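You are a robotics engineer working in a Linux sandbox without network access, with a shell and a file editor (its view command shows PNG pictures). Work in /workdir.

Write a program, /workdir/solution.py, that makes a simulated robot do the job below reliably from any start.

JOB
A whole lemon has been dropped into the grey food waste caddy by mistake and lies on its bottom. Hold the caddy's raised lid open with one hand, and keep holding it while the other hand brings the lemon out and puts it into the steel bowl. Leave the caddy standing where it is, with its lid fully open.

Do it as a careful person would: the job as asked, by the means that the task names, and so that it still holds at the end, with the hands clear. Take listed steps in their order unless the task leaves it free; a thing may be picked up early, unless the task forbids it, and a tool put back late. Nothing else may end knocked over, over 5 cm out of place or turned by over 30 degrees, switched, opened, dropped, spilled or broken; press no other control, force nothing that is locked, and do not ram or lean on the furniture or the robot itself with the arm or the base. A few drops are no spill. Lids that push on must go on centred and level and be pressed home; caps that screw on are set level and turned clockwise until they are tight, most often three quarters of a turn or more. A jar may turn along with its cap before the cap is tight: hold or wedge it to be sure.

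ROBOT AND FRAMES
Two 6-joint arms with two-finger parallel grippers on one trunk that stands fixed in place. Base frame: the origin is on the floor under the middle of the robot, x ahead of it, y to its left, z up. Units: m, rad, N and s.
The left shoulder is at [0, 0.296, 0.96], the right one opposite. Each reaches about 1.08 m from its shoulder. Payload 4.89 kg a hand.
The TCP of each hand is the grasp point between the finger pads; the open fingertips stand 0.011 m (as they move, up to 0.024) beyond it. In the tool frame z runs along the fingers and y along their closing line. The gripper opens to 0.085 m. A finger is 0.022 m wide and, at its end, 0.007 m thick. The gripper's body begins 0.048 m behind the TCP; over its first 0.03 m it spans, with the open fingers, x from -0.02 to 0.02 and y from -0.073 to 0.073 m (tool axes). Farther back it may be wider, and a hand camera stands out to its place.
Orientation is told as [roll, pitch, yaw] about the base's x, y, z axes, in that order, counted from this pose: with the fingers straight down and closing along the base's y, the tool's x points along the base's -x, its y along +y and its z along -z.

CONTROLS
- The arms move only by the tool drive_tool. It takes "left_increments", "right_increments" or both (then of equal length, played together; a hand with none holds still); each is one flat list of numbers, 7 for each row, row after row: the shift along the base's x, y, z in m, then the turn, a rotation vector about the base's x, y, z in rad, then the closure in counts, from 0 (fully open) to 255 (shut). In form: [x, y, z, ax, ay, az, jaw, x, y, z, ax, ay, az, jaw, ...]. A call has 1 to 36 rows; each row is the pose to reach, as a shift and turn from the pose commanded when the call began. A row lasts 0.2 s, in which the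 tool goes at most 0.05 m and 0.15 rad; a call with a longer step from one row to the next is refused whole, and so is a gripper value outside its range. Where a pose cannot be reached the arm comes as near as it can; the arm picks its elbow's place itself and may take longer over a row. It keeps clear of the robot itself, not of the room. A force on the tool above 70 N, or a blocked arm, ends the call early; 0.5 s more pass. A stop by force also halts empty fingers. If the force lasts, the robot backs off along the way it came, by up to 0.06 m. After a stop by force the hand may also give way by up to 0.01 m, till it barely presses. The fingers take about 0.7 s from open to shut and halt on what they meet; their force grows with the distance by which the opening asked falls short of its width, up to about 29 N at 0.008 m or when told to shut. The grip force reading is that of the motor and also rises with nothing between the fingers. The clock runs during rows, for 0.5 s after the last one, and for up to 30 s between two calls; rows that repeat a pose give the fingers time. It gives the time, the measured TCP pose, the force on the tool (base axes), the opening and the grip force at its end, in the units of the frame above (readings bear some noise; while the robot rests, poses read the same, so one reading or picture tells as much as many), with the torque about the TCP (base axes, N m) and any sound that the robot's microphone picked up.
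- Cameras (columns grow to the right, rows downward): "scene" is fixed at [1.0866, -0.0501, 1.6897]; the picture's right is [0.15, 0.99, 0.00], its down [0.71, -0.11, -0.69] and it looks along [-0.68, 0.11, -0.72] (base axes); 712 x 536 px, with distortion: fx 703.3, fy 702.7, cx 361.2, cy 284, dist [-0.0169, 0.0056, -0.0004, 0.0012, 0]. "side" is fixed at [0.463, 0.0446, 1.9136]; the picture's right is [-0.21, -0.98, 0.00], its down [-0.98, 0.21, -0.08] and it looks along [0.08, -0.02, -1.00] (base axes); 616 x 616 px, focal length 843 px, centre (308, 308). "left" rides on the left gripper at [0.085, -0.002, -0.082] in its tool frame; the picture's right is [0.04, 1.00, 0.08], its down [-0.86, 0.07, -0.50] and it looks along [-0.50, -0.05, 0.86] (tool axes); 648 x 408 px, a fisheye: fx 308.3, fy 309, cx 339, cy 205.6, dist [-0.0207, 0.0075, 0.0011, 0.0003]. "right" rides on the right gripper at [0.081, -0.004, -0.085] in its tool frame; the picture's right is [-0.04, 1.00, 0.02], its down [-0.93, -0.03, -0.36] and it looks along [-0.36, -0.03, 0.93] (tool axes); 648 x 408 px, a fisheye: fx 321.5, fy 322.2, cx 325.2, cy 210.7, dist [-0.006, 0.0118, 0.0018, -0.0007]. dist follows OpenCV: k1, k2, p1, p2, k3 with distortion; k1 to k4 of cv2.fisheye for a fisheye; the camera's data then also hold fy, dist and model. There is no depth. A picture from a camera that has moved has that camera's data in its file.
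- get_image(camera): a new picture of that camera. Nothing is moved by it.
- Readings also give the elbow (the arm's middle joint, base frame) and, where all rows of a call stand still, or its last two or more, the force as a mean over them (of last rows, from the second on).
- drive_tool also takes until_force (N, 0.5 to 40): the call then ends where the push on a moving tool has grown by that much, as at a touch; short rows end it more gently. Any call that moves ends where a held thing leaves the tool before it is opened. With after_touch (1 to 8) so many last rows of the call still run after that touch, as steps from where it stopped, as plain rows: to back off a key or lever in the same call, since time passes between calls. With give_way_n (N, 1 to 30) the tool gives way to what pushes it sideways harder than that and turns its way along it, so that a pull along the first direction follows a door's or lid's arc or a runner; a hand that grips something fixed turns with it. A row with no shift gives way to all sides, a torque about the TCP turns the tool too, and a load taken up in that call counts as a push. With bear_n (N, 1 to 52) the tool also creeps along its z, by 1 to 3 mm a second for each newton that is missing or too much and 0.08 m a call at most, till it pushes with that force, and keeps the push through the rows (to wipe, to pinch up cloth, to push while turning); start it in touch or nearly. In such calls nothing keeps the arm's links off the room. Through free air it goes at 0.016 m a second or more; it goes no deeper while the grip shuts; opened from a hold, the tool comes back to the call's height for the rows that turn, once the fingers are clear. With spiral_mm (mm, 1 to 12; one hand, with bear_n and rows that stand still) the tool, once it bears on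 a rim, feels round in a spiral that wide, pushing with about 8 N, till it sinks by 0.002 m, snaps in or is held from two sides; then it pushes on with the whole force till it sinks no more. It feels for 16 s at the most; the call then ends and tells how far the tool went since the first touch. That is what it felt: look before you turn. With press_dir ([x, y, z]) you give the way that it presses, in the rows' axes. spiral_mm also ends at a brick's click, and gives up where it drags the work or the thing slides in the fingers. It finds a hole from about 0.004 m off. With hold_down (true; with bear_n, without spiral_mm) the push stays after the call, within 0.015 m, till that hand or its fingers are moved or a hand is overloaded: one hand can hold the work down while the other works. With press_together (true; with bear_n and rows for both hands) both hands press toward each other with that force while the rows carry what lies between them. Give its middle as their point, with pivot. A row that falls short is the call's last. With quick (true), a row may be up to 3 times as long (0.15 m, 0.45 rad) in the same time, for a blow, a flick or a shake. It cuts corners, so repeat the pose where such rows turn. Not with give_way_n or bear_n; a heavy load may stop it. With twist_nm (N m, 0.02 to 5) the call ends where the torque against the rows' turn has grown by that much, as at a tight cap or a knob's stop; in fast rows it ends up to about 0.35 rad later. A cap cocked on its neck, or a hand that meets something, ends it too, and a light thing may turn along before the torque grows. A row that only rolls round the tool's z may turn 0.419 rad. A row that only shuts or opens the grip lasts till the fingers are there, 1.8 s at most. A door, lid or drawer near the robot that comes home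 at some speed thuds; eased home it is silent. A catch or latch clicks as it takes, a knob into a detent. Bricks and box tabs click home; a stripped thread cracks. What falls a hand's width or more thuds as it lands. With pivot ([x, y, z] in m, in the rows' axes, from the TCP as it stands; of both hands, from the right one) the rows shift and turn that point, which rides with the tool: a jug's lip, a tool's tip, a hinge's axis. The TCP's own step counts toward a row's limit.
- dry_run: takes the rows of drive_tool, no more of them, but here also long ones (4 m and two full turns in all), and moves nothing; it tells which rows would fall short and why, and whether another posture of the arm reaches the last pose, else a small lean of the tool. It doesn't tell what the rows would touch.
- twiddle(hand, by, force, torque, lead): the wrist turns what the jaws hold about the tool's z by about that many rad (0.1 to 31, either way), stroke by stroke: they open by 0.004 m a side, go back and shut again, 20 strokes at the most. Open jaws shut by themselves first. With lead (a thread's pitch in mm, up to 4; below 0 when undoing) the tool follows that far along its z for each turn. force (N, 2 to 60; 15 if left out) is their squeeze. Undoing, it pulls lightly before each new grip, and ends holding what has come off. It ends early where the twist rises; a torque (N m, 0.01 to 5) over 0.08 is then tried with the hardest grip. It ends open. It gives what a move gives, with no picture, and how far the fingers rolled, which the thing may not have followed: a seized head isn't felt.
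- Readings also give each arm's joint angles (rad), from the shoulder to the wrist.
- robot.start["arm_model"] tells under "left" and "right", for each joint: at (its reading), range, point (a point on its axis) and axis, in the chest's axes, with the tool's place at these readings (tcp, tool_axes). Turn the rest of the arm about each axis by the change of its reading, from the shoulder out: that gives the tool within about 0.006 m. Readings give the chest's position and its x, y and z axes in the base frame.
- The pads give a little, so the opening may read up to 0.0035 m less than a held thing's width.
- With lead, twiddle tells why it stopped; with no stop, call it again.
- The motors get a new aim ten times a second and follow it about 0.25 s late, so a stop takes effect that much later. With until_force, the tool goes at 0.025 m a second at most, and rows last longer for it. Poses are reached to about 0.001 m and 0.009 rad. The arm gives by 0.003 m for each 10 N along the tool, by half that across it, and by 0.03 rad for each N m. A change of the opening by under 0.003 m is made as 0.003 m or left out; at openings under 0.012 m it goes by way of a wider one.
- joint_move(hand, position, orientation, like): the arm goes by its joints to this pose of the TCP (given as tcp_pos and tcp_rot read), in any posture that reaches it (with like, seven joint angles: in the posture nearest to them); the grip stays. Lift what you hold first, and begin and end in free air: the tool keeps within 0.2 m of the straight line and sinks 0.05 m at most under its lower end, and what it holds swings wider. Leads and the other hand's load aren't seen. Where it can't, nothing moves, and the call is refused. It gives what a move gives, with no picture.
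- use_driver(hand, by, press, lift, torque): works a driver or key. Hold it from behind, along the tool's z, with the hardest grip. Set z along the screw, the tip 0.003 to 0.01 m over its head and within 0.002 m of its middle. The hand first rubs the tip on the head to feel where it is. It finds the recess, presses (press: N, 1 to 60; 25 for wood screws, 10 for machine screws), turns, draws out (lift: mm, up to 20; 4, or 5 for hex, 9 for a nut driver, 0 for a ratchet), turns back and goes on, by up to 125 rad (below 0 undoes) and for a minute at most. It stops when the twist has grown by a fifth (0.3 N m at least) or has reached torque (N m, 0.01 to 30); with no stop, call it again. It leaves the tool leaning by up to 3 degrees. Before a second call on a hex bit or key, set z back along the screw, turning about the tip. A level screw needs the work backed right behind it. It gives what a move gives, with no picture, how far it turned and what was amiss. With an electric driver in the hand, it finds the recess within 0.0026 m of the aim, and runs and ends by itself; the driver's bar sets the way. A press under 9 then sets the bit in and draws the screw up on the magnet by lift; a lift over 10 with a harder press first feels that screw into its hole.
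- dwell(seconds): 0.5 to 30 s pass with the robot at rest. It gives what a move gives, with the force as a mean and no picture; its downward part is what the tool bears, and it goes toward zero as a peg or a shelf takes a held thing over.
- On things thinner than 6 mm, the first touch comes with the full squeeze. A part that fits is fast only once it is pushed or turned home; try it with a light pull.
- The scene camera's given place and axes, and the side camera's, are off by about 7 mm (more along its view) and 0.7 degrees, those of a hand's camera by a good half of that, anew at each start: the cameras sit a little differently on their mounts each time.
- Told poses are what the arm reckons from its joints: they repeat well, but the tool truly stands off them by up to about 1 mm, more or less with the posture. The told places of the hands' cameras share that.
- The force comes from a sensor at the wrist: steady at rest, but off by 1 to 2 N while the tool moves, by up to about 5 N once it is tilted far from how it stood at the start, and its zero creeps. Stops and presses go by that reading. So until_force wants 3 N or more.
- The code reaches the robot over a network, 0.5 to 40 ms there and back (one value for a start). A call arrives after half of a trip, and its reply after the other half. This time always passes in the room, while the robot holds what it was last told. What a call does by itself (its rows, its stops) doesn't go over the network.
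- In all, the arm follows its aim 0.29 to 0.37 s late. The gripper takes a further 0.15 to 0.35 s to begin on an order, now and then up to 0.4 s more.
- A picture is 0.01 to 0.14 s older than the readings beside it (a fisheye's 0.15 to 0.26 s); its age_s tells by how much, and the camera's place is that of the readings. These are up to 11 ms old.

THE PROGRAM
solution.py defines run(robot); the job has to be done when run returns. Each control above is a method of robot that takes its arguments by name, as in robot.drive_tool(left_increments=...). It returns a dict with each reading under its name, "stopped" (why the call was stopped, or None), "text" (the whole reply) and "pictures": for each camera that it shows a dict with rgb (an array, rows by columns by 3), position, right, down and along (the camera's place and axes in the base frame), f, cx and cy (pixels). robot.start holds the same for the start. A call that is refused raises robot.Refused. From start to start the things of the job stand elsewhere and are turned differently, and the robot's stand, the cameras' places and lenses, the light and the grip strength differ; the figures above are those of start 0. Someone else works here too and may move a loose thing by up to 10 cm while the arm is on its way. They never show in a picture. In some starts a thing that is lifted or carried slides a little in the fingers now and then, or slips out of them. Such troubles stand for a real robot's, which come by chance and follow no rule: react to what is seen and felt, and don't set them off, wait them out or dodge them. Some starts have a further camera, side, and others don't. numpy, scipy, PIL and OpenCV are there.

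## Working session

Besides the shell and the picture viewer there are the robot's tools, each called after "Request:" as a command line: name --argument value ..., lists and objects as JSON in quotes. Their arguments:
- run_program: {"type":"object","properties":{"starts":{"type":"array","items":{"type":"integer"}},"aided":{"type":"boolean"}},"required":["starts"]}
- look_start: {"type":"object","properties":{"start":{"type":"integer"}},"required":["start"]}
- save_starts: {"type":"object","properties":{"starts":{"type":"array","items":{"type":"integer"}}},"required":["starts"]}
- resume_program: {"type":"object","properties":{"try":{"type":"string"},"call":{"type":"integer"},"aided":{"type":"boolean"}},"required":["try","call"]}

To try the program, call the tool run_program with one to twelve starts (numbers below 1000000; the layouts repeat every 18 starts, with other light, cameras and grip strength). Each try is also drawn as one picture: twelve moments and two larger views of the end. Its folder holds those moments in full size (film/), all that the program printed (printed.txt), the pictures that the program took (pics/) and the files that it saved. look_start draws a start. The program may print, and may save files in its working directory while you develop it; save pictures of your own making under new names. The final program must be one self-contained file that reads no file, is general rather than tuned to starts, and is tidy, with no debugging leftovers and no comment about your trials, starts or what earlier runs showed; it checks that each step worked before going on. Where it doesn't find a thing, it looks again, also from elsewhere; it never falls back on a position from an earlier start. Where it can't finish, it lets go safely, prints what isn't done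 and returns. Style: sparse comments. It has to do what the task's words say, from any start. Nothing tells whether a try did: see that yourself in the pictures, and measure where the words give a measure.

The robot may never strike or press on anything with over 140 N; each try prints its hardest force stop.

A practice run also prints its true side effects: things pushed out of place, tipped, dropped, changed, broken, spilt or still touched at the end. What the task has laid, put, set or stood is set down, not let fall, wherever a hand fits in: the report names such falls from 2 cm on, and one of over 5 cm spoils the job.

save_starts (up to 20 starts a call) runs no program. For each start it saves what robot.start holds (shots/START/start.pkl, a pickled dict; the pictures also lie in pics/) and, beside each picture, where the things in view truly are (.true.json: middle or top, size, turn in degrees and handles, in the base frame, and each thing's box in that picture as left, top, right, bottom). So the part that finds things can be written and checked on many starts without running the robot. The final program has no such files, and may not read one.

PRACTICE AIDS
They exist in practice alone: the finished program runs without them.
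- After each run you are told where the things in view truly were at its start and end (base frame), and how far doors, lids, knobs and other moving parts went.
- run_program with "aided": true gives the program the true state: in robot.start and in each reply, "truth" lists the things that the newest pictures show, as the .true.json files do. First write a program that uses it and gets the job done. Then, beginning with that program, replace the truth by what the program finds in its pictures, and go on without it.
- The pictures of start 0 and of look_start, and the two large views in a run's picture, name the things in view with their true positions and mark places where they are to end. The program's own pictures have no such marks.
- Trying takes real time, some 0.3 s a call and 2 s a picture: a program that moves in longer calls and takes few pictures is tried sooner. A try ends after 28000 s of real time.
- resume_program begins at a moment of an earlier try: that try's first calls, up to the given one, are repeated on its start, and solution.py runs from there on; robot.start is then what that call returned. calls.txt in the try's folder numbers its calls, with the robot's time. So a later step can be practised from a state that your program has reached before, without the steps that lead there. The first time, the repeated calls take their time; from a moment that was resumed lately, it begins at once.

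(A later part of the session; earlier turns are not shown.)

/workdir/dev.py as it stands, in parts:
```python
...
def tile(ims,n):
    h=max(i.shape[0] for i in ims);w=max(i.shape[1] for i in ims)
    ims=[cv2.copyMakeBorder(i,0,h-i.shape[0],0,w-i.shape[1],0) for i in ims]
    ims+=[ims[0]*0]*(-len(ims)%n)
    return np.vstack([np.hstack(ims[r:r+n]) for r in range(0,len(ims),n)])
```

Request:
run_program --starts '[41000,41001,41002,41003,41004,41005,41006,41007,41008,41009,41010,41011]'

```text
start 41000: the program ran to its end; ended at 159 s after 76 calls; force stops 0; side effects: none; picture: runs/035_start41000/film.png
truly, at the start (base frame, m): food waste caddy lid middle [0.586, -0.043, 1.129], turned to 108.0 degrees (shut 0.0, open 108.0); lemon middle [0.578, -0.179, 0.87], turned -94.0 degrees; steel scraps bowl middle [0.551, 0.314, 0.874], turned -48.0 degrees; food waste caddy handle middle [0.584, -0.081, 0.998], turned to -94.0 degrees (shut -94.0, open 94.0); food waste caddy middle [0.578, -0.179, 0.936], turned -4.0 degrees
truly, at the end (base frame, m): food waste caddy lid middle [0.586, -0.041, 1.129], turned to 108.0 degrees (shut 0.0, open 108.0); lemon middle [0.548, 0.297, 0.87], turned -70.0 degrees; steel scraps bowl middle [0.551, 0.314, 0.874], turned -48.0 degrees; food waste caddy handle middle [0.584, -0.079, 0.998], turned to -94.0 degrees (shut -94.0, open 94.0); food waste caddy middle [0.579, -0.177, 0.936], turned -3.0 degrees
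truly, parts that move: food waste caddy lid turns from 0 (shut) to 108 (open) degrees: 108 at the start, 107.5 to 108 on the way, 108 at the end; food waste caddy handle turns from -94 (shut) to 94 (open) degrees: -94 at the start, -94 to -94 on the way, -94 at the end

start 41001: the program ran to its end; ended at 178 s after 84 calls; force stops 0; side effects: none; picture: runs/035_start41001/film.png
truly, at the start (base frame, m): food waste caddy lid middle [0.618, -0.043, 1.107], turned to 108.0 degrees (shut 0.0, open 108.0); lemon middle [0.622, -0.169, 0.869], turned -88.0 degrees; steel scraps bowl middle [0.535, 0.267, 0.872], turned -90.0 degrees; food waste caddy handle middle [0.619, -0.078, 0.985], turned to -94.0 degrees (shut -94.0, open 94.0); food waste caddy middle [0.622, -0.169, 0.928], turned 2.0 degrees
truly, at the end (base frame, m): food waste caddy lid middle [0.618, -0.041, 1.107], turned to 108.0 degrees (shut 0.0, open 108.0); lemon middle [0.537, 0.266, 0.869], turned -61.0 degrees; steel scraps bowl middle [0.535, 0.267, 0.872], turned -90.0 degrees; food waste caddy handle middle [0.619, -0.077, 0.985], turned to -94.0 degrees (shut -94.0, open 94.0); food waste caddy middle [0.622, -0.168, 0.928], turned 2.0 degrees
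truly, parts that move: food waste caddy lid turns from 0 (shut) to 108 (open) degrees: 108 at the start, 107.9 to 108 on the way, 108 at the end; food waste caddy handle turns from -94 (shut) to 94 (open) degrees: -94 at the start, -94 to -94 on the way, -94 at the end
Looking again: the lemon has moved

start 41002: the program ran to its end; ended at 158 s after 79 calls; force stops 0; side effects: none; picture: runs/035_start41002/film.png
truly, at the start (base frame, m): food waste caddy lid middle [0.62, -0.04, 1.119], turned to 108.0 degrees (shut 0.0, open 108.0); lemon middle [0.619, -0.167, 0.88], turned -91.0 degrees; steel scraps bowl middle [0.58, 0.144, 0.884], turned -23.0 degrees; food waste caddy handle middle [0.62, -0.076, 0.997], turned to -94.0 degrees (shut -94.0, open 94.0); food waste caddy middle [0.619, -0.167, 0.939], turned -1.0 degrees
truly, at the end (base frame, m): food waste caddy lid middle [0.62, -0.038, 1.119], turned to 108.0 degrees (shut 0.0, open 108.0); lemon middle [0.59, 0.131, 0.881], turned -43.0 degrees; steel scraps bowl middle [0.58, 0.144, 0.884], turned -23.0 degrees; food waste caddy handle middle [0.62, -0.074, 0.997], turned to -94.0 degrees (shut -94.0, open 94.0); food waste caddy middle [0.618, -0.165, 0.939], turned -1.0 degrees
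truly, parts that move: food waste caddy lid turns from 0 (shut) to 108 (open) degrees: 108 at the start, 107.2 to 108 on the way, 108 at the end; food waste caddy handle turns from -94 (shut) to 94 (open) degrees: -94 at the start, -94 to -94 on the way, -94 at the end
Looking again: the lemon has moved

start 41003: the program ran to its end; ended at 183 s after 84 calls; force stops 0; side effects: none; picture: runs/035_start41003/film.png
truly, at the start (base frame, m): food waste caddy lid middle [0.634, -0.114, 1.111], turned to 108.0 degrees (shut 0.0, open 108.0); lemon middle [0.62, -0.241, 0.87], turned -96.0 degrees; steel scraps bowl middle [0.602, 0.16, 0.873], turned -117.0 degrees; food waste caddy handle middle [0.63, -0.149, 0.988], turned to -94.0 degrees (shut -94.0, open 94.0); food waste caddy middle [0.62, -0.241, 0.93], turned -6.0 degrees
truly, at the end (base frame, m): food waste caddy lid middle [0.635, -0.112, 1.111], turned to 108.0 degrees (shut 0.0, open 108.0); lemon middle [0.608, 0.152, 0.87], turned -60.0 degrees; steel scraps bowl middle [0.602, 0.16, 0.873], turned -117.0 degrees; food waste caddy handle middle [0.631, -0.147, 0.988], turned to -94.0 degrees (shut -94.0, open 94.0); food waste caddy middle [0.621, -0.239, 0.93], turned -6.0 degrees
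truly, parts that move: food waste caddy lid turns from 0 (shut) to 108 (open) degrees: 108 at the start, 107.6 to 108 on the way, 108 at the end; food waste caddy handle turns from -94 (shut) to 94 (open) degrees: -94 at the start, -94 to -94 on the way, -94 at the end
Looking again: the lemon has moved

start 41004: the program ran to its end; ended at 223 s after 96 calls; force stops 0; side effects: none; picture: runs/035_start41004/film.png
truly, at the start (base frame, m): food waste caddy lid middle [0.645, -0.046, 1.098], turned to 108.0 degrees (shut 0.0, open 108.0); lemon middle [0.64, -0.167, 0.871], turned -92.0 degrees; steel scraps bowl middle [0.616, 0.217, 0.875], turned 7.0 degrees; food waste caddy handle middle [0.644, -0.08, 0.982], turned to -94.0 degrees (shut -94.0, open 94.0)
truly, at the end (base frame, m): food waste caddy lid middle [0.645, -0.045, 1.098], turned to 108.0 degrees (shut 0.0, open 108.0); lemon middle [0.641, 0.214, 0.872], turned -162.0 degrees; steel scraps bowl middle [0.618, 0.218, 0.875], turned 7.0 degrees; food waste caddy handle middle [0.644, -0.079, 0.982], turned to -94.0 degrees (shut -94.0, open 94.0)
truly, parts that move: food waste caddy lid turns from 0 (shut) to 108 (open) degrees: 108 at the start, 107.9 to 108 on the way, 108 at the end; food waste caddy handle turns from -94 (shut) to 94 (open) degrees: -94 at the start, -94 to -94 on the way, -94 at the end
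Looking again: the lemon needs a squarer grip

start 41005: the program ran to its end; ended at 169 s after 77 calls; force stops 0; side effects: none; picture: runs/035_start41005/film.png
truly, at the start (base frame, m): food waste caddy lid middle [0.593, -0.053, 1.118], turned to 108.0 degrees (shut 0.0, open 108.0); lemon middle [0.595, -0.179, 0.881], turned -89.0 degrees; steel scraps bowl middle [0.522, 0.255, 0.885], turned 95.0 degrees; food waste caddy handle middle [0.594, -0.088, 0.997], turned to -94.0 degrees (shut -94.0, open 94.0)
truly, at the end (base frame, m): food waste caddy lid middle [0.593, -0.051, 1.118], turned to 108.0 degrees (shut 0.0, open 108.0); lemon middle [0.527, 0.252, 0.882], turned -57.0 degrees; steel scraps bowl middle [0.522, 0.255, 0.885], turned 95.0 degrees; food waste caddy handle middle [0.593, -0.087, 0.997], turned to -94.0 degrees (shut -94.0, open 94.0)
truly, parts that move: food waste caddy lid turns from 0 (shut) to 108 (open) degrees: 108 at the start, 107.6 to 108 on the way, 108 at the end; food waste caddy handle turns from -94 (shut) to 94 (open) degrees: -94 at the start, -94 to -94 on the way, -94 at the end

start 41006: the program ran to its end; ended at 178 s after 82 calls; force stops 0; side effects: none; picture: runs/035_start41006/film.png
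truly, at the start (base frame, m): food waste caddy lid middle [0.678, -0.018, 1.142], turned to 108.0 degrees (shut 0.0, open 108.0); lemon middle [0.674, -0.158, 0.875], turned -92.0 degrees; steel scraps bowl middle [0.627, 0.228, 0.878], turned 107.0 degrees; food waste caddy handle middle [0.677, -0.058, 1.007], turned to -94.0 degrees (shut -94.0, open 94.0)
truly, at the end (base frame, m): food waste caddy lid middle [0.678, -0.013, 1.142], turned to 108.0 degrees (shut 0.0, open 108.0); lemon middle [0.635, 0.216, 0.875], turned -59.0 degrees; steel scraps bowl middle [0.627, 0.228, 0.878], turned 107.0 degrees; food waste caddy handle middle [0.677, -0.053, 1.007], turned to -94.0 degrees (shut -94.0, open 94.0)
truly, parts that move: food waste caddy lid turns from 0 (shut) to 108 (open) degrees: 108 at the start, 106.9 to 108 on the way, 108 at the end; food waste caddy handle turns from -94 (shut) to 94 (open) degrees: -94 at the start, -94 to -94 on the way, -94 at the end
Looking again: the lemon has moved

start 41007: the program ran to its end; ended at 155 s after 77 calls; force stops 0; side effects: none; picture: runs/035_start41007/film.png
truly, at the start (base frame, m): food waste caddy lid middle [0.678, 0.02, 1.146], turned to 108.0 degrees (shut 0.0, open 108.0); lemon middle [0.692, -0.119, 0.878], turned -84.0 degrees; steel scraps bowl middle [0.578, 0.21, 0.882], turned 101.0 degrees; food waste caddy handle middle [0.682, -0.019, 1.011], turned to -94.0 degrees (shut -94.0, open 94.0); food waste caddy middle [0.692, -0.119, 0.947], turned 6.0 degrees
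truly, at the end (base frame, m): food waste caddy lid middle [0.678, 0.022, 1.146], turned to 108.0 degrees (shut 0.0, open 108.0); lemon middle [0.587, 0.199, 0.879], turned -52.0 degrees; steel scraps bowl middle [0.578, 0.21, 0.882], turned 101.0 degrees; food waste caddy handle middle [0.682, -0.018, 1.011], turned to -94.0 degrees (shut -94.0, open 94.0); food waste caddy middle [0.693, -0.118, 0.947], turned 6.0 degrees
truly, parts that move: food waste caddy lid turns from 0 (shut) to 108 (open) degrees: 108 at the start, 107.7 to 108 on the way, 108 at the end; food waste caddy handle turns from -94 (shut) to 94 (open) degrees: -94 at the start, -94 to -94 on the way, -94 at the end

start 41008: the program ran to its end; ended at 159 s after 78 calls; force stops 0; side effects: none; picture: runs/035_start41008/film.png
truly, at the start (base frame, m): food waste caddy lid middle [0.609, 0.044, 1.105], turned to 108.0 degrees (shut 0.0, open 108.0); lemon middle [0.624, -0.082, 0.866], turned -83.0 degrees; steel scraps bowl middle [0.566, 0.397, 0.869], turned 21.0 degrees; food waste caddy handle middle [0.614, 0.009, 0.983], turned to -94.0 degrees (shut -94.0, open 94.0); food waste caddy middle [0.624, -0.082, 0.925], turned 7.0 degrees
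truly, at the end (base frame, m): food waste caddy lid middle [0.609, 0.047, 1.105], turned to 108.0 degrees (shut 0.0, open 108.0); lemon middle [0.58, 0.41, 0.866], turned 23.0 degrees; steel scraps bowl middle [0.566, 0.397, 0.869], turned 21.0 degrees; food waste caddy handle middle [0.613, 0.011, 0.983], turned to -94.0 degrees (shut -94.0, open 94.0); food waste caddy middle [0.624, -0.08, 0.925], turned 7.0 degrees
truly, parts that move: food waste caddy lid turns from 0 (shut) to 108 (open) degrees: 108 at the start, 107.6 to 108 on the way, 108 at the end; food waste caddy handle turns from -94 (shut) to 94 (open) degrees: -94 at the start, -94 to -94 on the way, -94 at the end

start 41009: the program ran to its end; ended at 155 s after 77 calls; force stops 0; side effects: none; picture: runs/035_start41009/film.png
truly, at the start (base frame, m): food waste caddy lid middle [0.654, -0.101, 1.131], turned to 108.0 degrees (shut 0.0, open 108.0); lemon middle [0.639, -0.233, 0.879], turned -97.0 degrees; steel scraps bowl middle [0.627, 0.126, 0.883], turned -88.0 degrees; food waste caddy handle middle [0.65, -0.138, 1.003], turned to -94.0 degrees (shut -94.0, open 94.0)
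truly, at the end (base frame, m): food waste caddy lid middle [0.654, -0.1, 1.131], turned to 108.0 degrees (shut 0.0, open 108.0); lemon middle [0.637, 0.118, 0.88], turned -44.0 degrees; steel scraps bowl middle [0.627, 0.126, 0.883], turned -88.0 degrees; food waste caddy handle middle [0.65, -0.137, 1.003], turned to -94.0 degrees (shut -94.0, open 94.0)
truly, parts that move: food waste caddy lid turns from 0 (shut) to 108 (open) degrees: 108 at the start, 107.5 to 108 on the way, 108 at the end; food waste caddy handle turns from -94 (shut) to 94 (open) degrees: -94 at the start, -94 to -94 on the way, -94 at the end

start 41010: the program ran to its end; ended at 163 s after 76 calls; force stops 0; side effects: none; picture: runs/035_start41010/film.png
truly, at the start (base frame, m): food waste caddy lid middle [0.636, -0.087, 1.103], turned to 108.0 degrees (shut 0.0, open 108.0); lemon middle [0.625, -0.211, 0.87], turned -95.0 degrees; steel scraps bowl middle [0.585, 0.098, 0.873], turned -168.0 degrees; food waste caddy handle middle [0.633, -0.122, 0.983], turned to -94.0 degrees (shut -94.0, open 94.0); food waste caddy middle [0.625, -0.211, 0.927], turned -5.0 degrees
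truly, at the end (base frame, m): food waste caddy lid middle [0.637, -0.085, 1.103], turned to 108.0 degrees (shut 0.0, open 108.0); lemon middle [0.595, 0.093, 0.87], turned -37.0 degrees; steel scraps bowl middle [0.585, 0.098, 0.873], turned -168.0 degrees; food waste caddy handle middle [0.633, -0.12, 0.983], turned to -94.0 degrees (shut -94.0, open 94.0); food waste caddy middle [0.625, -0.208, 0.927], turned -5.0 degrees
truly, parts that move: food waste caddy lid turns from 0 (shut) to 108 (open) degrees: 108 at the start, 107.7 to 108 on the way, 108 at the end; food waste caddy handle turns from -94 (shut) to 94 (open) degrees: -94 at the start, -94 to -94 on the way, -94 at the end

start 41011: the program ran to its end; ended at 159 s after 76 calls; force stops 0; side effects: none; picture: runs/035_start41011/film.png
truly, at the start (base frame, m): food waste caddy lid middle [0.647, 0.009, 1.14], turned to 108.0 degrees (shut 0.0, open 108.0); lemon middle [0.649, -0.13, 0.875], turned -89.0 degrees; steel scraps bowl middle [0.574, 0.372, 0.878], turned -11.0 degrees; food waste caddy handle middle [0.647, -0.03, 1.006], turned to -94.0 degrees (shut -94.0, open 94.0); food waste caddy middle [0.649, -0.13, 0.943], turned 1.0 degrees
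truly, at the end (base frame, m): food waste caddy lid middle [0.646, 0.011, 1.14], turned to 108.0 degrees (shut 0.0, open 108.0); lemon middle [0.592, 0.397, 0.874], turned -25.0 degrees; steel scraps bowl middle [0.574, 0.372, 0.878], turned -11.0 degrees; food waste caddy handle middle [0.647, -0.028, 1.006], turned to -94.0 degrees (shut -94.0, open 94.0); food waste caddy middle [0.649, -0.128, 0.943], turned 1.0 degrees
truly, parts that move: food waste caddy lid turns from 0 (shut) to 108 (open) degrees: 108 at the start, 107.2 to 108 on the way, 108 at the end; food waste caddy handle turns from -94 (shut) to 94 (open) degrees: -94 at the start, -94 to -94 on the way, -94 at the end
```

Request:
run_program --starts '[41012,41013,41014,41015,41016,41017,77123,158204,333339,512780,864001,999983]'

```text
start 41012: the program ran to its end; ended at 238 s after 99 calls; force stops 0; side effects: none; picture: runs/036_start41012/film.png
truly, at the start (base frame, m): food waste caddy lid middle [0.618, -0.029, 1.104], turned to 108.0 degrees (shut 0.0, open 108.0); lemon middle [0.622, -0.15, 0.876], turned -88.0 degrees; steel scraps bowl middle [0.537, 0.156, 0.88], turned -78.0 degrees; food waste caddy handle middle [0.619, -0.063, 0.987], turned to -94.0 degrees (shut -94.0, open 94.0); food waste caddy middle [0.622, -0.15, 0.931], turned 2.0 degrees
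truly, at the end (base frame, m): food waste caddy lid middle [0.618, -0.028, 1.104], turned to 108.0 degrees (shut 0.0, open 108.0); lemon middle [0.557, 0.144, 0.876], turned 141.0 degrees; steel scraps bowl middle [0.538, 0.155, 0.88], turned -78.0 degrees; food waste caddy handle middle [0.619, -0.062, 0.987], turned to -94.0 degrees (shut -94.0, open 94.0); food waste caddy middle [0.622, -0.149, 0.931], turned 2.0 degrees
truly, parts that move: food waste caddy lid turns from 0 (shut) to 108 (open) degrees: 108 at the start, 107.7 to 108 on the way, 108 at the end; food waste caddy handle turns from -94 (shut) to 94 (open) degrees: -94 at the start, -94 to -94 on the way, -94 at the end
Looking again: the lemon has moved
Looking again: the lemon needs a squarer grip

start 41013: the program ran to its end; ended at 154 s after 77 calls; force stops 0; side effects: none; picture: runs/036_start41013/film.png
truly, at the start (base frame, m): food waste caddy lid middle [0.651, -0.094, 1.141], turned to 108.0 degrees (shut 0.0, open 108.0); lemon middle [0.637, -0.234, 0.872], turned -96.0 degrees; steel scraps bowl middle [0.663, 0.179, 0.875], turned -62.0 degrees; food waste caddy handle middle [0.647, -0.134, 1.005], turned to -94.0 degrees (shut -94.0, open 94.0); food waste caddy middle [0.637, -0.234, 0.941], turned -6.0 degrees
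truly, at the end (base frame, m): food waste caddy lid middle [0.651, -0.092, 1.141], turned to 108.0 degrees (shut 0.0, open 108.0); lemon middle [0.679, 0.159, 0.872], turned -81.0 degrees; steel scraps bowl middle [0.663, 0.179, 0.875], turned -62.0 degrees; food waste caddy handle middle [0.648, -0.131, 1.005], turned to -94.0 degrees (shut -94.0, open 94.0); food waste caddy middle [0.638, -0.232, 0.941], turned -5.0 degrees
truly, parts that move: food waste caddy lid turns from 0 (shut) to 108 (open) degrees: 108 at the start, 107.3 to 108 on the way, 108 at the end; food waste caddy handle turns from -94 (shut) to 94 (open) degrees: -94 at the start, -94 to -94 on the way, -94 at the end

start 41014: the program ran to its end; ended at 235 s after 96 calls; force stops 0; side effects: none; picture: runs/036_start41014/film.png
truly, at the start (base frame, m): food waste caddy lid middle [0.616, -0.133, 1.101], turned to 108.0 degrees (shut 0.0, open 108.0); lemon middle [0.604, -0.257, 0.866], turned -96.0 degrees; steel scraps bowl middle [0.592, 0.238, 0.869], turned 141.0 degrees; food waste caddy handle middle [0.612, -0.168, 0.98], turned to -94.0 degrees (shut -94.0, open 94.0); food waste caddy middle [0.604, -0.257, 0.923], turned -6.0 degrees
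truly, at the end (base frame, m): food waste caddy lid middle [0.616, -0.133, 1.101], turned to 108.0 degrees (shut 0.0, open 108.0); lemon middle [0.597, 0.251, 0.866], turned -102.0 degrees; steel scraps bowl middle [0.592, 0.238, 0.869], turned 141.0 degrees; food waste caddy handle middle [0.612, -0.168, 0.98], turned to -94.0 degrees (shut -94.0, open 94.0); food waste caddy middle [0.603, -0.257, 0.923], turned -6.0 degrees
truly, parts that move: food waste caddy lid turns from 0 (shut) to 108 (open) degrees: 108 at the start, 107.5 to 108 on the way, 108 at the end; food waste caddy handle turns from -94 (shut) to 94 (open) degrees: -94 at the start, -94 to -94 on the way, -94 at the end
Looking again: the lemon needs a squarer grip

start 41015: the program ran to its end; ended at 162 s after 79 calls; force stops 0; side effects: none; picture: runs/036_start41015/film.png
truly, at the start (base frame, m): food waste caddy lid middle [0.628, -0.019, 1.113], turned to 108.0 degrees (shut 0.0, open 108.0); lemon middle [0.633, -0.15, 0.863], turned -88.0 degrees; steel scraps bowl middle [0.568, 0.227, 0.867], turned 30.0 degrees; food waste caddy handle middle [0.629, -0.055, 0.986], turned to -94.0 degrees (shut -94.0, open 94.0); food waste caddy middle [0.633, -0.15, 0.926], turned 2.0 degrees
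truly, at the end (base frame, m): food waste caddy lid middle [0.628, -0.016, 1.113], turned to 108.0 degrees (shut 0.0, open 108.0); lemon middle [0.581, 0.222, 0.864], turned -38.0 degrees; steel scraps bowl middle [0.568, 0.227, 0.867], turned 30.0 degrees; food waste caddy handle middle [0.629, -0.053, 0.986], turned to -94.0 degrees (shut -94.0, open 94.0); food waste caddy middle [0.633, -0.147, 0.926], turned 2.0 degrees
truly, parts that move: food waste caddy lid turns from 0 (shut) to 108 (open) degrees: 108 at the start, 107.6 to 108 on the way, 108 at the end; food waste caddy handle turns from -94 (shut) to 94 (open) degrees: -94 at the start, -94 to -94 on the way, -94 at the end
Looking again: the lemon has moved

start 41016: the program ran to its end; ended at 176 s after 82 calls; force stops 0; side effects: none; picture: runs/036_start41016/film.png
truly, at the start (base frame, m): food waste caddy lid middle [0.616, -0.127, 1.134], turned to 108.0 degrees (shut 0.0, open 108.0); lemon middle [0.603, -0.259, 0.882], turned -95.0 degrees; steel scraps bowl middle [0.574, 0.144, 0.885], turned 58.0 degrees; food waste caddy handle middle [0.612, -0.164, 1.006], turned to -94.0 degrees (shut -94.0, open 94.0)
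truly, at the end (base frame, m): food waste caddy lid middle [0.616, -0.124, 1.134], turned to 108.0 degrees (shut 0.0, open 108.0); lemon middle [0.581, 0.136, 0.882], turned -61.0 degrees; steel scraps bowl middle [0.574, 0.144, 0.885], turned 58.0 degrees; food waste caddy handle middle [0.613, -0.161, 1.006], turned to -94.0 degrees (shut -94.0, open 94.0)
truly, parts that move: food waste caddy lid turns from 0 (shut) to 108 (open) degrees: 108 at the start, 107.5 to 108 on the way, 108 at the end; food waste caddy handle turns from -94 (shut) to 94 (open) degrees: -94 at the start, -94 to -94 on the way, -94 at the end
Looking again: the lemon has moved

start 41017: the program ran to its end; ended at 162 s after 77 calls; force stops 0; side effects: none; picture: runs/036_start41017/film.png
truly, at the start (base frame, m): food waste caddy lid middle [0.591, -0.08, 1.129], turned to 108.0 degrees (shut 0.0, open 108.0); lemon middle [0.587, -0.219, 0.863], turned -91.0 degrees; steel scraps bowl middle [0.593, 0.271, 0.867], turned 64.0 degrees; food waste caddy handle middle [0.59, -0.119, 0.995], turned to -94.0 degrees (shut -94.0, open 94.0)
truly, at the end (base frame, m): food waste caddy lid middle [0.59, -0.078, 1.129], turned to 108.0 degrees (shut 0.0, open 108.0); lemon middle [0.594, 0.257, 0.863], turned -69.0 degrees; steel scraps bowl middle [0.593, 0.271, 0.867], turned 64.0 degrees; food waste caddy handle middle [0.59, -0.117, 0.995], turned to -94.0 degrees (shut -94.0, open 94.0)
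truly, parts that move: food waste caddy lid turns from 0 (shut) to 108 (open) degrees: 108 at the start, 107.2 to 108 on the way, 108 at the end; food waste caddy handle turns from -94 (shut) to 94 (open) degrees: -94 at the start, -94 to -94 on the way, -94 at the end

start 77123: the program ran to its end; ended at 173 s after 84 calls; force stops 0; side effects: none; picture: runs/036_start77123/film.png
truly, at the start (base frame, m): food waste caddy lid middle [0.628, -0.019, 1.113], turned to 108.0 degrees (shut 0.0, open 108.0); lemon middle [0.633, -0.15, 0.863], turned -88.0 degrees; steel scraps bowl middle [0.568, 0.227, 0.867], turned 30.0 degrees; food waste caddy handle middle [0.629, -0.055, 0.986], turned to -94.0 degrees (shut -94.0, open 94.0)
truly, at the end (base frame, m): food waste caddy lid middle [0.627, -0.015, 1.113], turned to 108.0 degrees (shut 0.0, open 108.0); lemon middle [0.581, 0.219, 0.864], turned -38.0 degrees; steel scraps bowl middle [0.568, 0.227, 0.867], turned 30.0 degrees; food waste caddy handle middle [0.629, -0.052, 0.986], turned to -94.0 degrees (shut -94.0, open 94.0)
truly, parts that move: food waste caddy lid turns from 0 (shut) to 108 (open) degrees: 108 at the start, 107.4 to 108 on the way, 108 at the end; food waste caddy handle turns from -94 (shut) to 94 (open) degrees: -94 at the start, -94 to -94 on the way, -94 at the end
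Looking again: the lemon has moved

start 158204: the program ran to its end; ended at 154 s after 75 calls; force stops 0; side effects: none; picture: runs/036_start158204/film.png
truly, at the start (base frame, m): food waste caddy lid middle [0.678, -0.018, 1.142], turned to 108.0 degrees (shut 0.0, open 108.0); lemon middle [0.674, -0.158, 0.875], turned -92.0 degrees; steel scraps bowl middle [0.627, 0.228, 0.878], turned 107.0 degrees; food waste caddy handle middle [0.677, -0.058, 1.007], turned to -94.0 degrees (shut -94.0, open 94.0)
truly, at the end (base frame, m): food waste caddy lid middle [0.678, -0.016, 1.142], turned to 108.0 degrees (shut 0.0, open 108.0); lemon middle [0.634, 0.216, 0.875], turned -60.0 degrees; steel scraps bowl middle [0.627, 0.228, 0.878], turned 107.0 degrees; food waste caddy handle middle [0.677, -0.056, 1.007], turned to -94.0 degrees (shut -94.0, open 94.0)
truly, parts that move: food waste caddy lid turns from 0 (shut) to 108 (open) degrees: 108 at the start, 107.6 to 108 on the way, 108 at the end; food waste caddy handle turns from -94 (shut) to 94 (open) degrees: -94 at the start, -94 to -94 on the way, -94 at the end

start 333339: the program ran to its end; ended at 158 s after 77 calls; force stops 0; side effects: none; picture: runs/036_start333339/film.png
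truly, at the start (base frame, m): food waste caddy lid middle [0.618, -0.043, 1.107], turned to 108.0 degrees (shut 0.0, open 108.0); lemon middle [0.622, -0.169, 0.869], turned -88.0 degrees; steel scraps bowl middle [0.535, 0.267, 0.872], turned -90.0 degrees; food waste caddy handle middle [0.619, -0.078, 0.985], turned to -94.0 degrees (shut -94.0, open 94.0); food waste caddy middle [0.622, -0.169, 0.928], turned 2.0 degrees
truly, at the end (base frame, m): food waste caddy lid middle [0.618, -0.04, 1.107], turned to 108.0 degrees (shut 0.0, open 108.0); lemon middle [0.541, 0.258, 0.869], turned -62.0 degrees; steel scraps bowl middle [0.535, 0.267, 0.872], turned -90.0 degrees; food waste caddy handle middle [0.619, -0.076, 0.985], turned to -94.0 degrees (shut -94.0, open 94.0); food waste caddy middle [0.622, -0.167, 0.928], turned 2.0 degrees
truly, parts that move: food waste caddy lid turns from 0 (shut) to 108 (open) degrees: 108 at the start, 107.6 to 108 on the way, 108 at the end; food waste caddy handle turns from -94 (shut) to 94 (open) degrees: -94 at the start, -94 to -94 on the way, -94 at the end

start 512780: the program ran to its end; ended at 158 s after 77 calls; force stops 0; side effects: none; picture: runs/036_start512780/film.png
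truly, at the start (base frame, m): food waste caddy lid middle [0.586, -0.043, 1.129], turned to 108.0 degrees (shut 0.0, open 108.0); lemon middle [0.578, -0.179, 0.87], turned -94.0 degrees; steel scraps bowl middle [0.551, 0.314, 0.874], turned -48.0 degrees; food waste caddy handle middle [0.584, -0.081, 0.998], turned to -94.0 degrees (shut -94.0, open 94.0); food waste caddy middle [0.578, -0.179, 0.936], turned -4.0 degrees
truly, at the end (base frame, m): food waste caddy lid middle [0.587, -0.042, 1.129], turned to 108.0 degrees (shut 0.0, open 108.0); lemon middle [0.556, 0.307, 0.87], turned -63.0 degrees; steel scraps bowl middle [0.551, 0.314, 0.874], turned -48.0 degrees; food waste caddy handle middle [0.584, -0.08, 0.998], turned to -94.0 degrees (shut -94.0, open 94.0); food waste caddy middle [0.579, -0.178, 0.936], turned -3.0 degrees
truly, parts that move: food waste caddy lid turns from 0 (shut) to 108 (open) degrees: 108 at the start, 107.8 to 108 on the way, 108 at the end; food waste caddy handle turns from -94 (shut) to 94 (open) degrees: -94 at the start, -94 to -94 on the way, -94 at the end

start 864001: the program ran to its end; ended at 159 s after 77 calls; force stops 0; side effects: none; picture: runs/036_start864001/film.png
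truly, at the start (base frame, m): food waste caddy lid middle [0.593, -0.053, 1.118], turned to 108.0 degrees (shut 0.0, open 108.0); lemon middle [0.595, -0.179, 0.881], turned -89.0 degrees; steel scraps bowl middle [0.522, 0.255, 0.885], turned 95.0 degrees; food waste caddy handle middle [0.594, -0.089, 0.997], turned to -94.0 degrees (shut -94.0, open 94.0); food waste caddy middle [0.595, -0.179, 0.94], turned 1.0 degrees
truly, at the end (base frame, m): food waste caddy lid middle [0.593, -0.053, 1.118], turned to 108.0 degrees (shut 0.0, open 108.0); lemon middle [0.531, 0.244, 0.882], turned -62.0 degrees; steel scraps bowl middle [0.522, 0.255, 0.885], turned 95.0 degrees; food waste caddy handle middle [0.594, -0.089, 0.997], turned to -94.0 degrees (shut -94.0, open 94.0); food waste caddy middle [0.595, -0.179, 0.94], turned 1.0 degrees
truly, parts that move: food waste caddy lid turns from 0 (shut) to 108 (open) degrees: 108 at the start, 107.9 to 108 on the way, 108 at the end; food waste caddy handle turns from -94 (shut) to 94 (open) degrees: -94 at the start, -94 to -94 on the way, -94 at the end

start 999983: the program ran to its end; ended at 155 s after 77 calls; force stops 0; side effects: none; picture: runs/036_start999983/film.png
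truly, at the start (base frame, m): food waste caddy lid middle [0.628, -0.019, 1.113], turned to 108.0 degrees (shut 0.0, open 108.0); lemon middle [0.633, -0.15, 0.863], turned -88.0 degrees; steel scraps bowl middle [0.568, 0.227, 0.867], turned 30.0 degrees; food waste caddy handle middle [0.629, -0.055, 0.986], turned to -94.0 degrees (shut -94.0, open 94.0)
truly, at the end (base frame, m): food waste caddy lid middle [0.627, -0.016, 1.113], turned to 108.0 degrees (shut 0.0, open 108.0); lemon middle [0.59, 0.218, 0.863], turned -59.0 degrees; steel scraps bowl middle [0.568, 0.226, 0.867], turned 30.0 degrees; food waste caddy handle middle [0.629, -0.053, 0.986], turned to -94.0 degrees (shut -94.0, open 94.0)
truly, parts that move: food waste caddy lid turns from 0 (shut) to 108 (open) degrees: 108 at the start, 107.3 to 108 on the way, 108 at the end; food waste caddy handle turns from -94 (shut) to 94 (open) degrees: -94 at the start, -94 to -94 on the way, -94 at the end
```

View /workdir/runs/035_start41004/film.png

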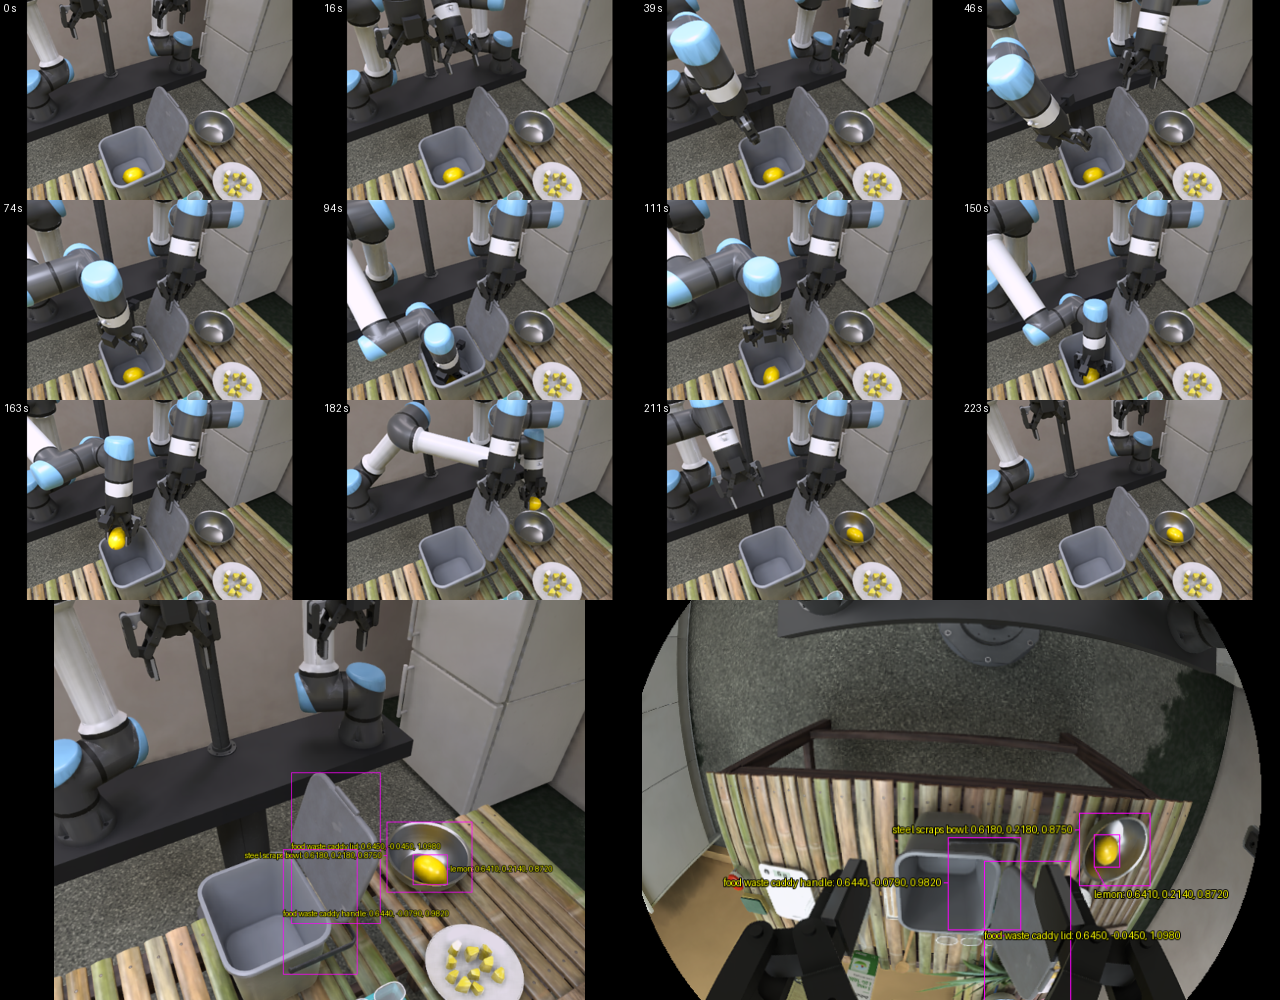

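```bash
cd /workdir && sed -n 60,82p runs/035_start41004/calls.txt | cut -c1-220
```

```text
60 157.4 s get_image
61 161.7 s drive_tool
62 162.7 s dwell
63 162.7 s get_image
64 162.8 s get_image
65 162.8 s get_image
66 162.8 s get_image
67 172.0 s dwell
68 179.9 s drive_tool
69 181.6 s drive_tool
70 182.6 s dwell
71 182.6 s get_image
72 182.6 s get_image
73 188.2 s drive_tool
74 190.7 s drive_tool
75 190.7 s get_image
76 190.8 s get_image
77 190.8 s get_image
78 190.8 s get_image
79 192.7 s drive_tool
80 195.6 s drive_tool
81 198.1 s dwell
82 198.1 s get_image
```

```bash
cd /workdir && md5sum solution.py runs/035_start41000/solution.py runs/036_start999983/solution.py
echo "moved: $(grep -l 'has moved' runs/03[56]_*/printed.txt | wc -l) regrip: $(grep -l 'squarer' runs/03[56]_*/printed.txt | wc -l) lost/stopped: $(grep -l 'not in the fingers\|Stopped\|Not done' runs/03[56]_*/printed.txt | wc -l)"
python3 - <<'EOF'
from dev import *
import glob
ims=[]
for d in sorted(glob.glob('runs/03[56]_start*')):
    pair=[cv2.resize(cv2.imread(sorted(glob.glob(d+'/pics/*_scene.png'))[-2]),(240,180))]
    n=int(sorted(glob.glob(d+'/pics/*_scene.png'))[-2].split('/')[-1][:3])
    pair.append(cv2.resize(cv2.imread(f'{d}/pics/{n+2:03d}_left.png'),(240,180)))
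    m=np.hstack(pair); cv2.putText(m,d.split('start')[-1],(2,14),0,.5,(0,255,255)); ims.append(m)
cv2.imwrite('/tmp/setdown.png',tile(ims,4))
EOF
```

```text
16a5b85d11a620e248de5b436127812f  solution.py
16a5b85d11a620e248de5b436127812f  runs/035_start41000/solution.py
16a5b85d11a620e248de5b436127812f  runs/036_start999983/solution.py
moved: 8 regrip: 3 lost/stopped: 0
```

View /tmp/setdown.png

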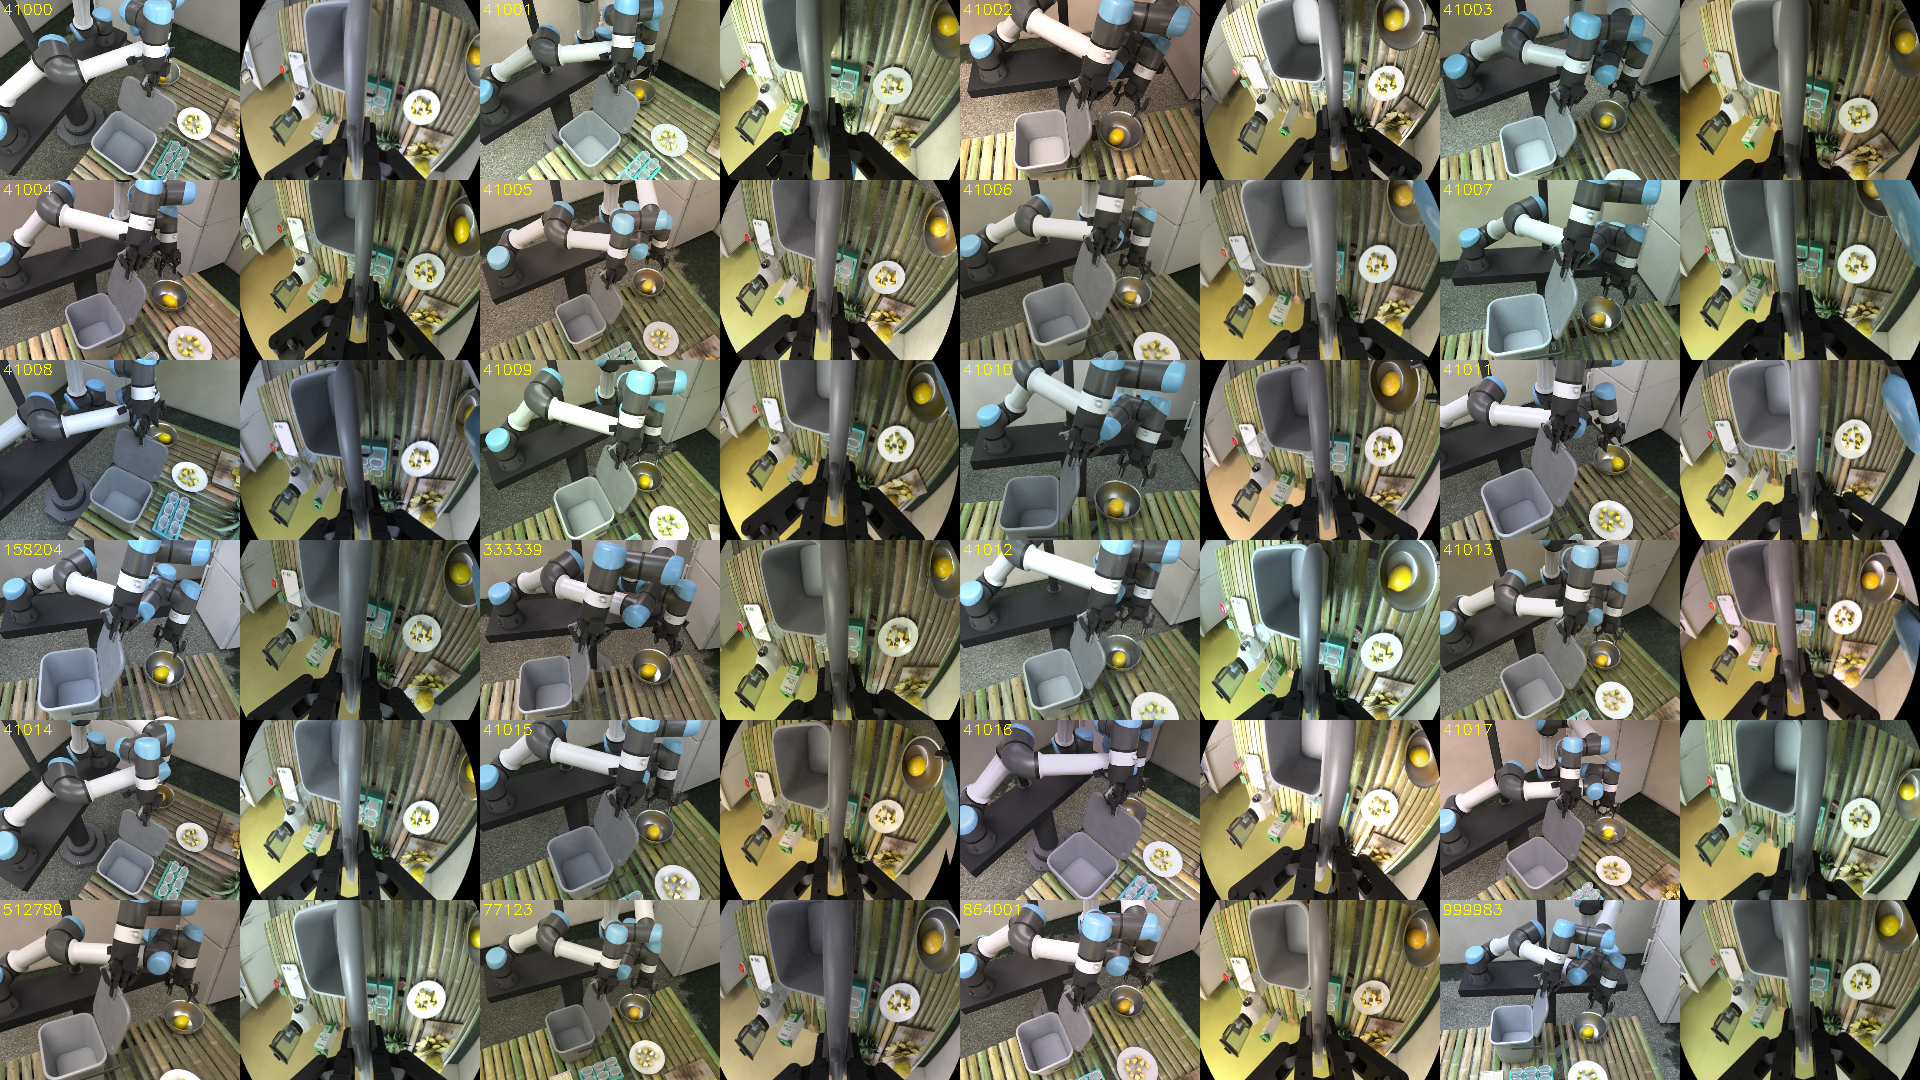

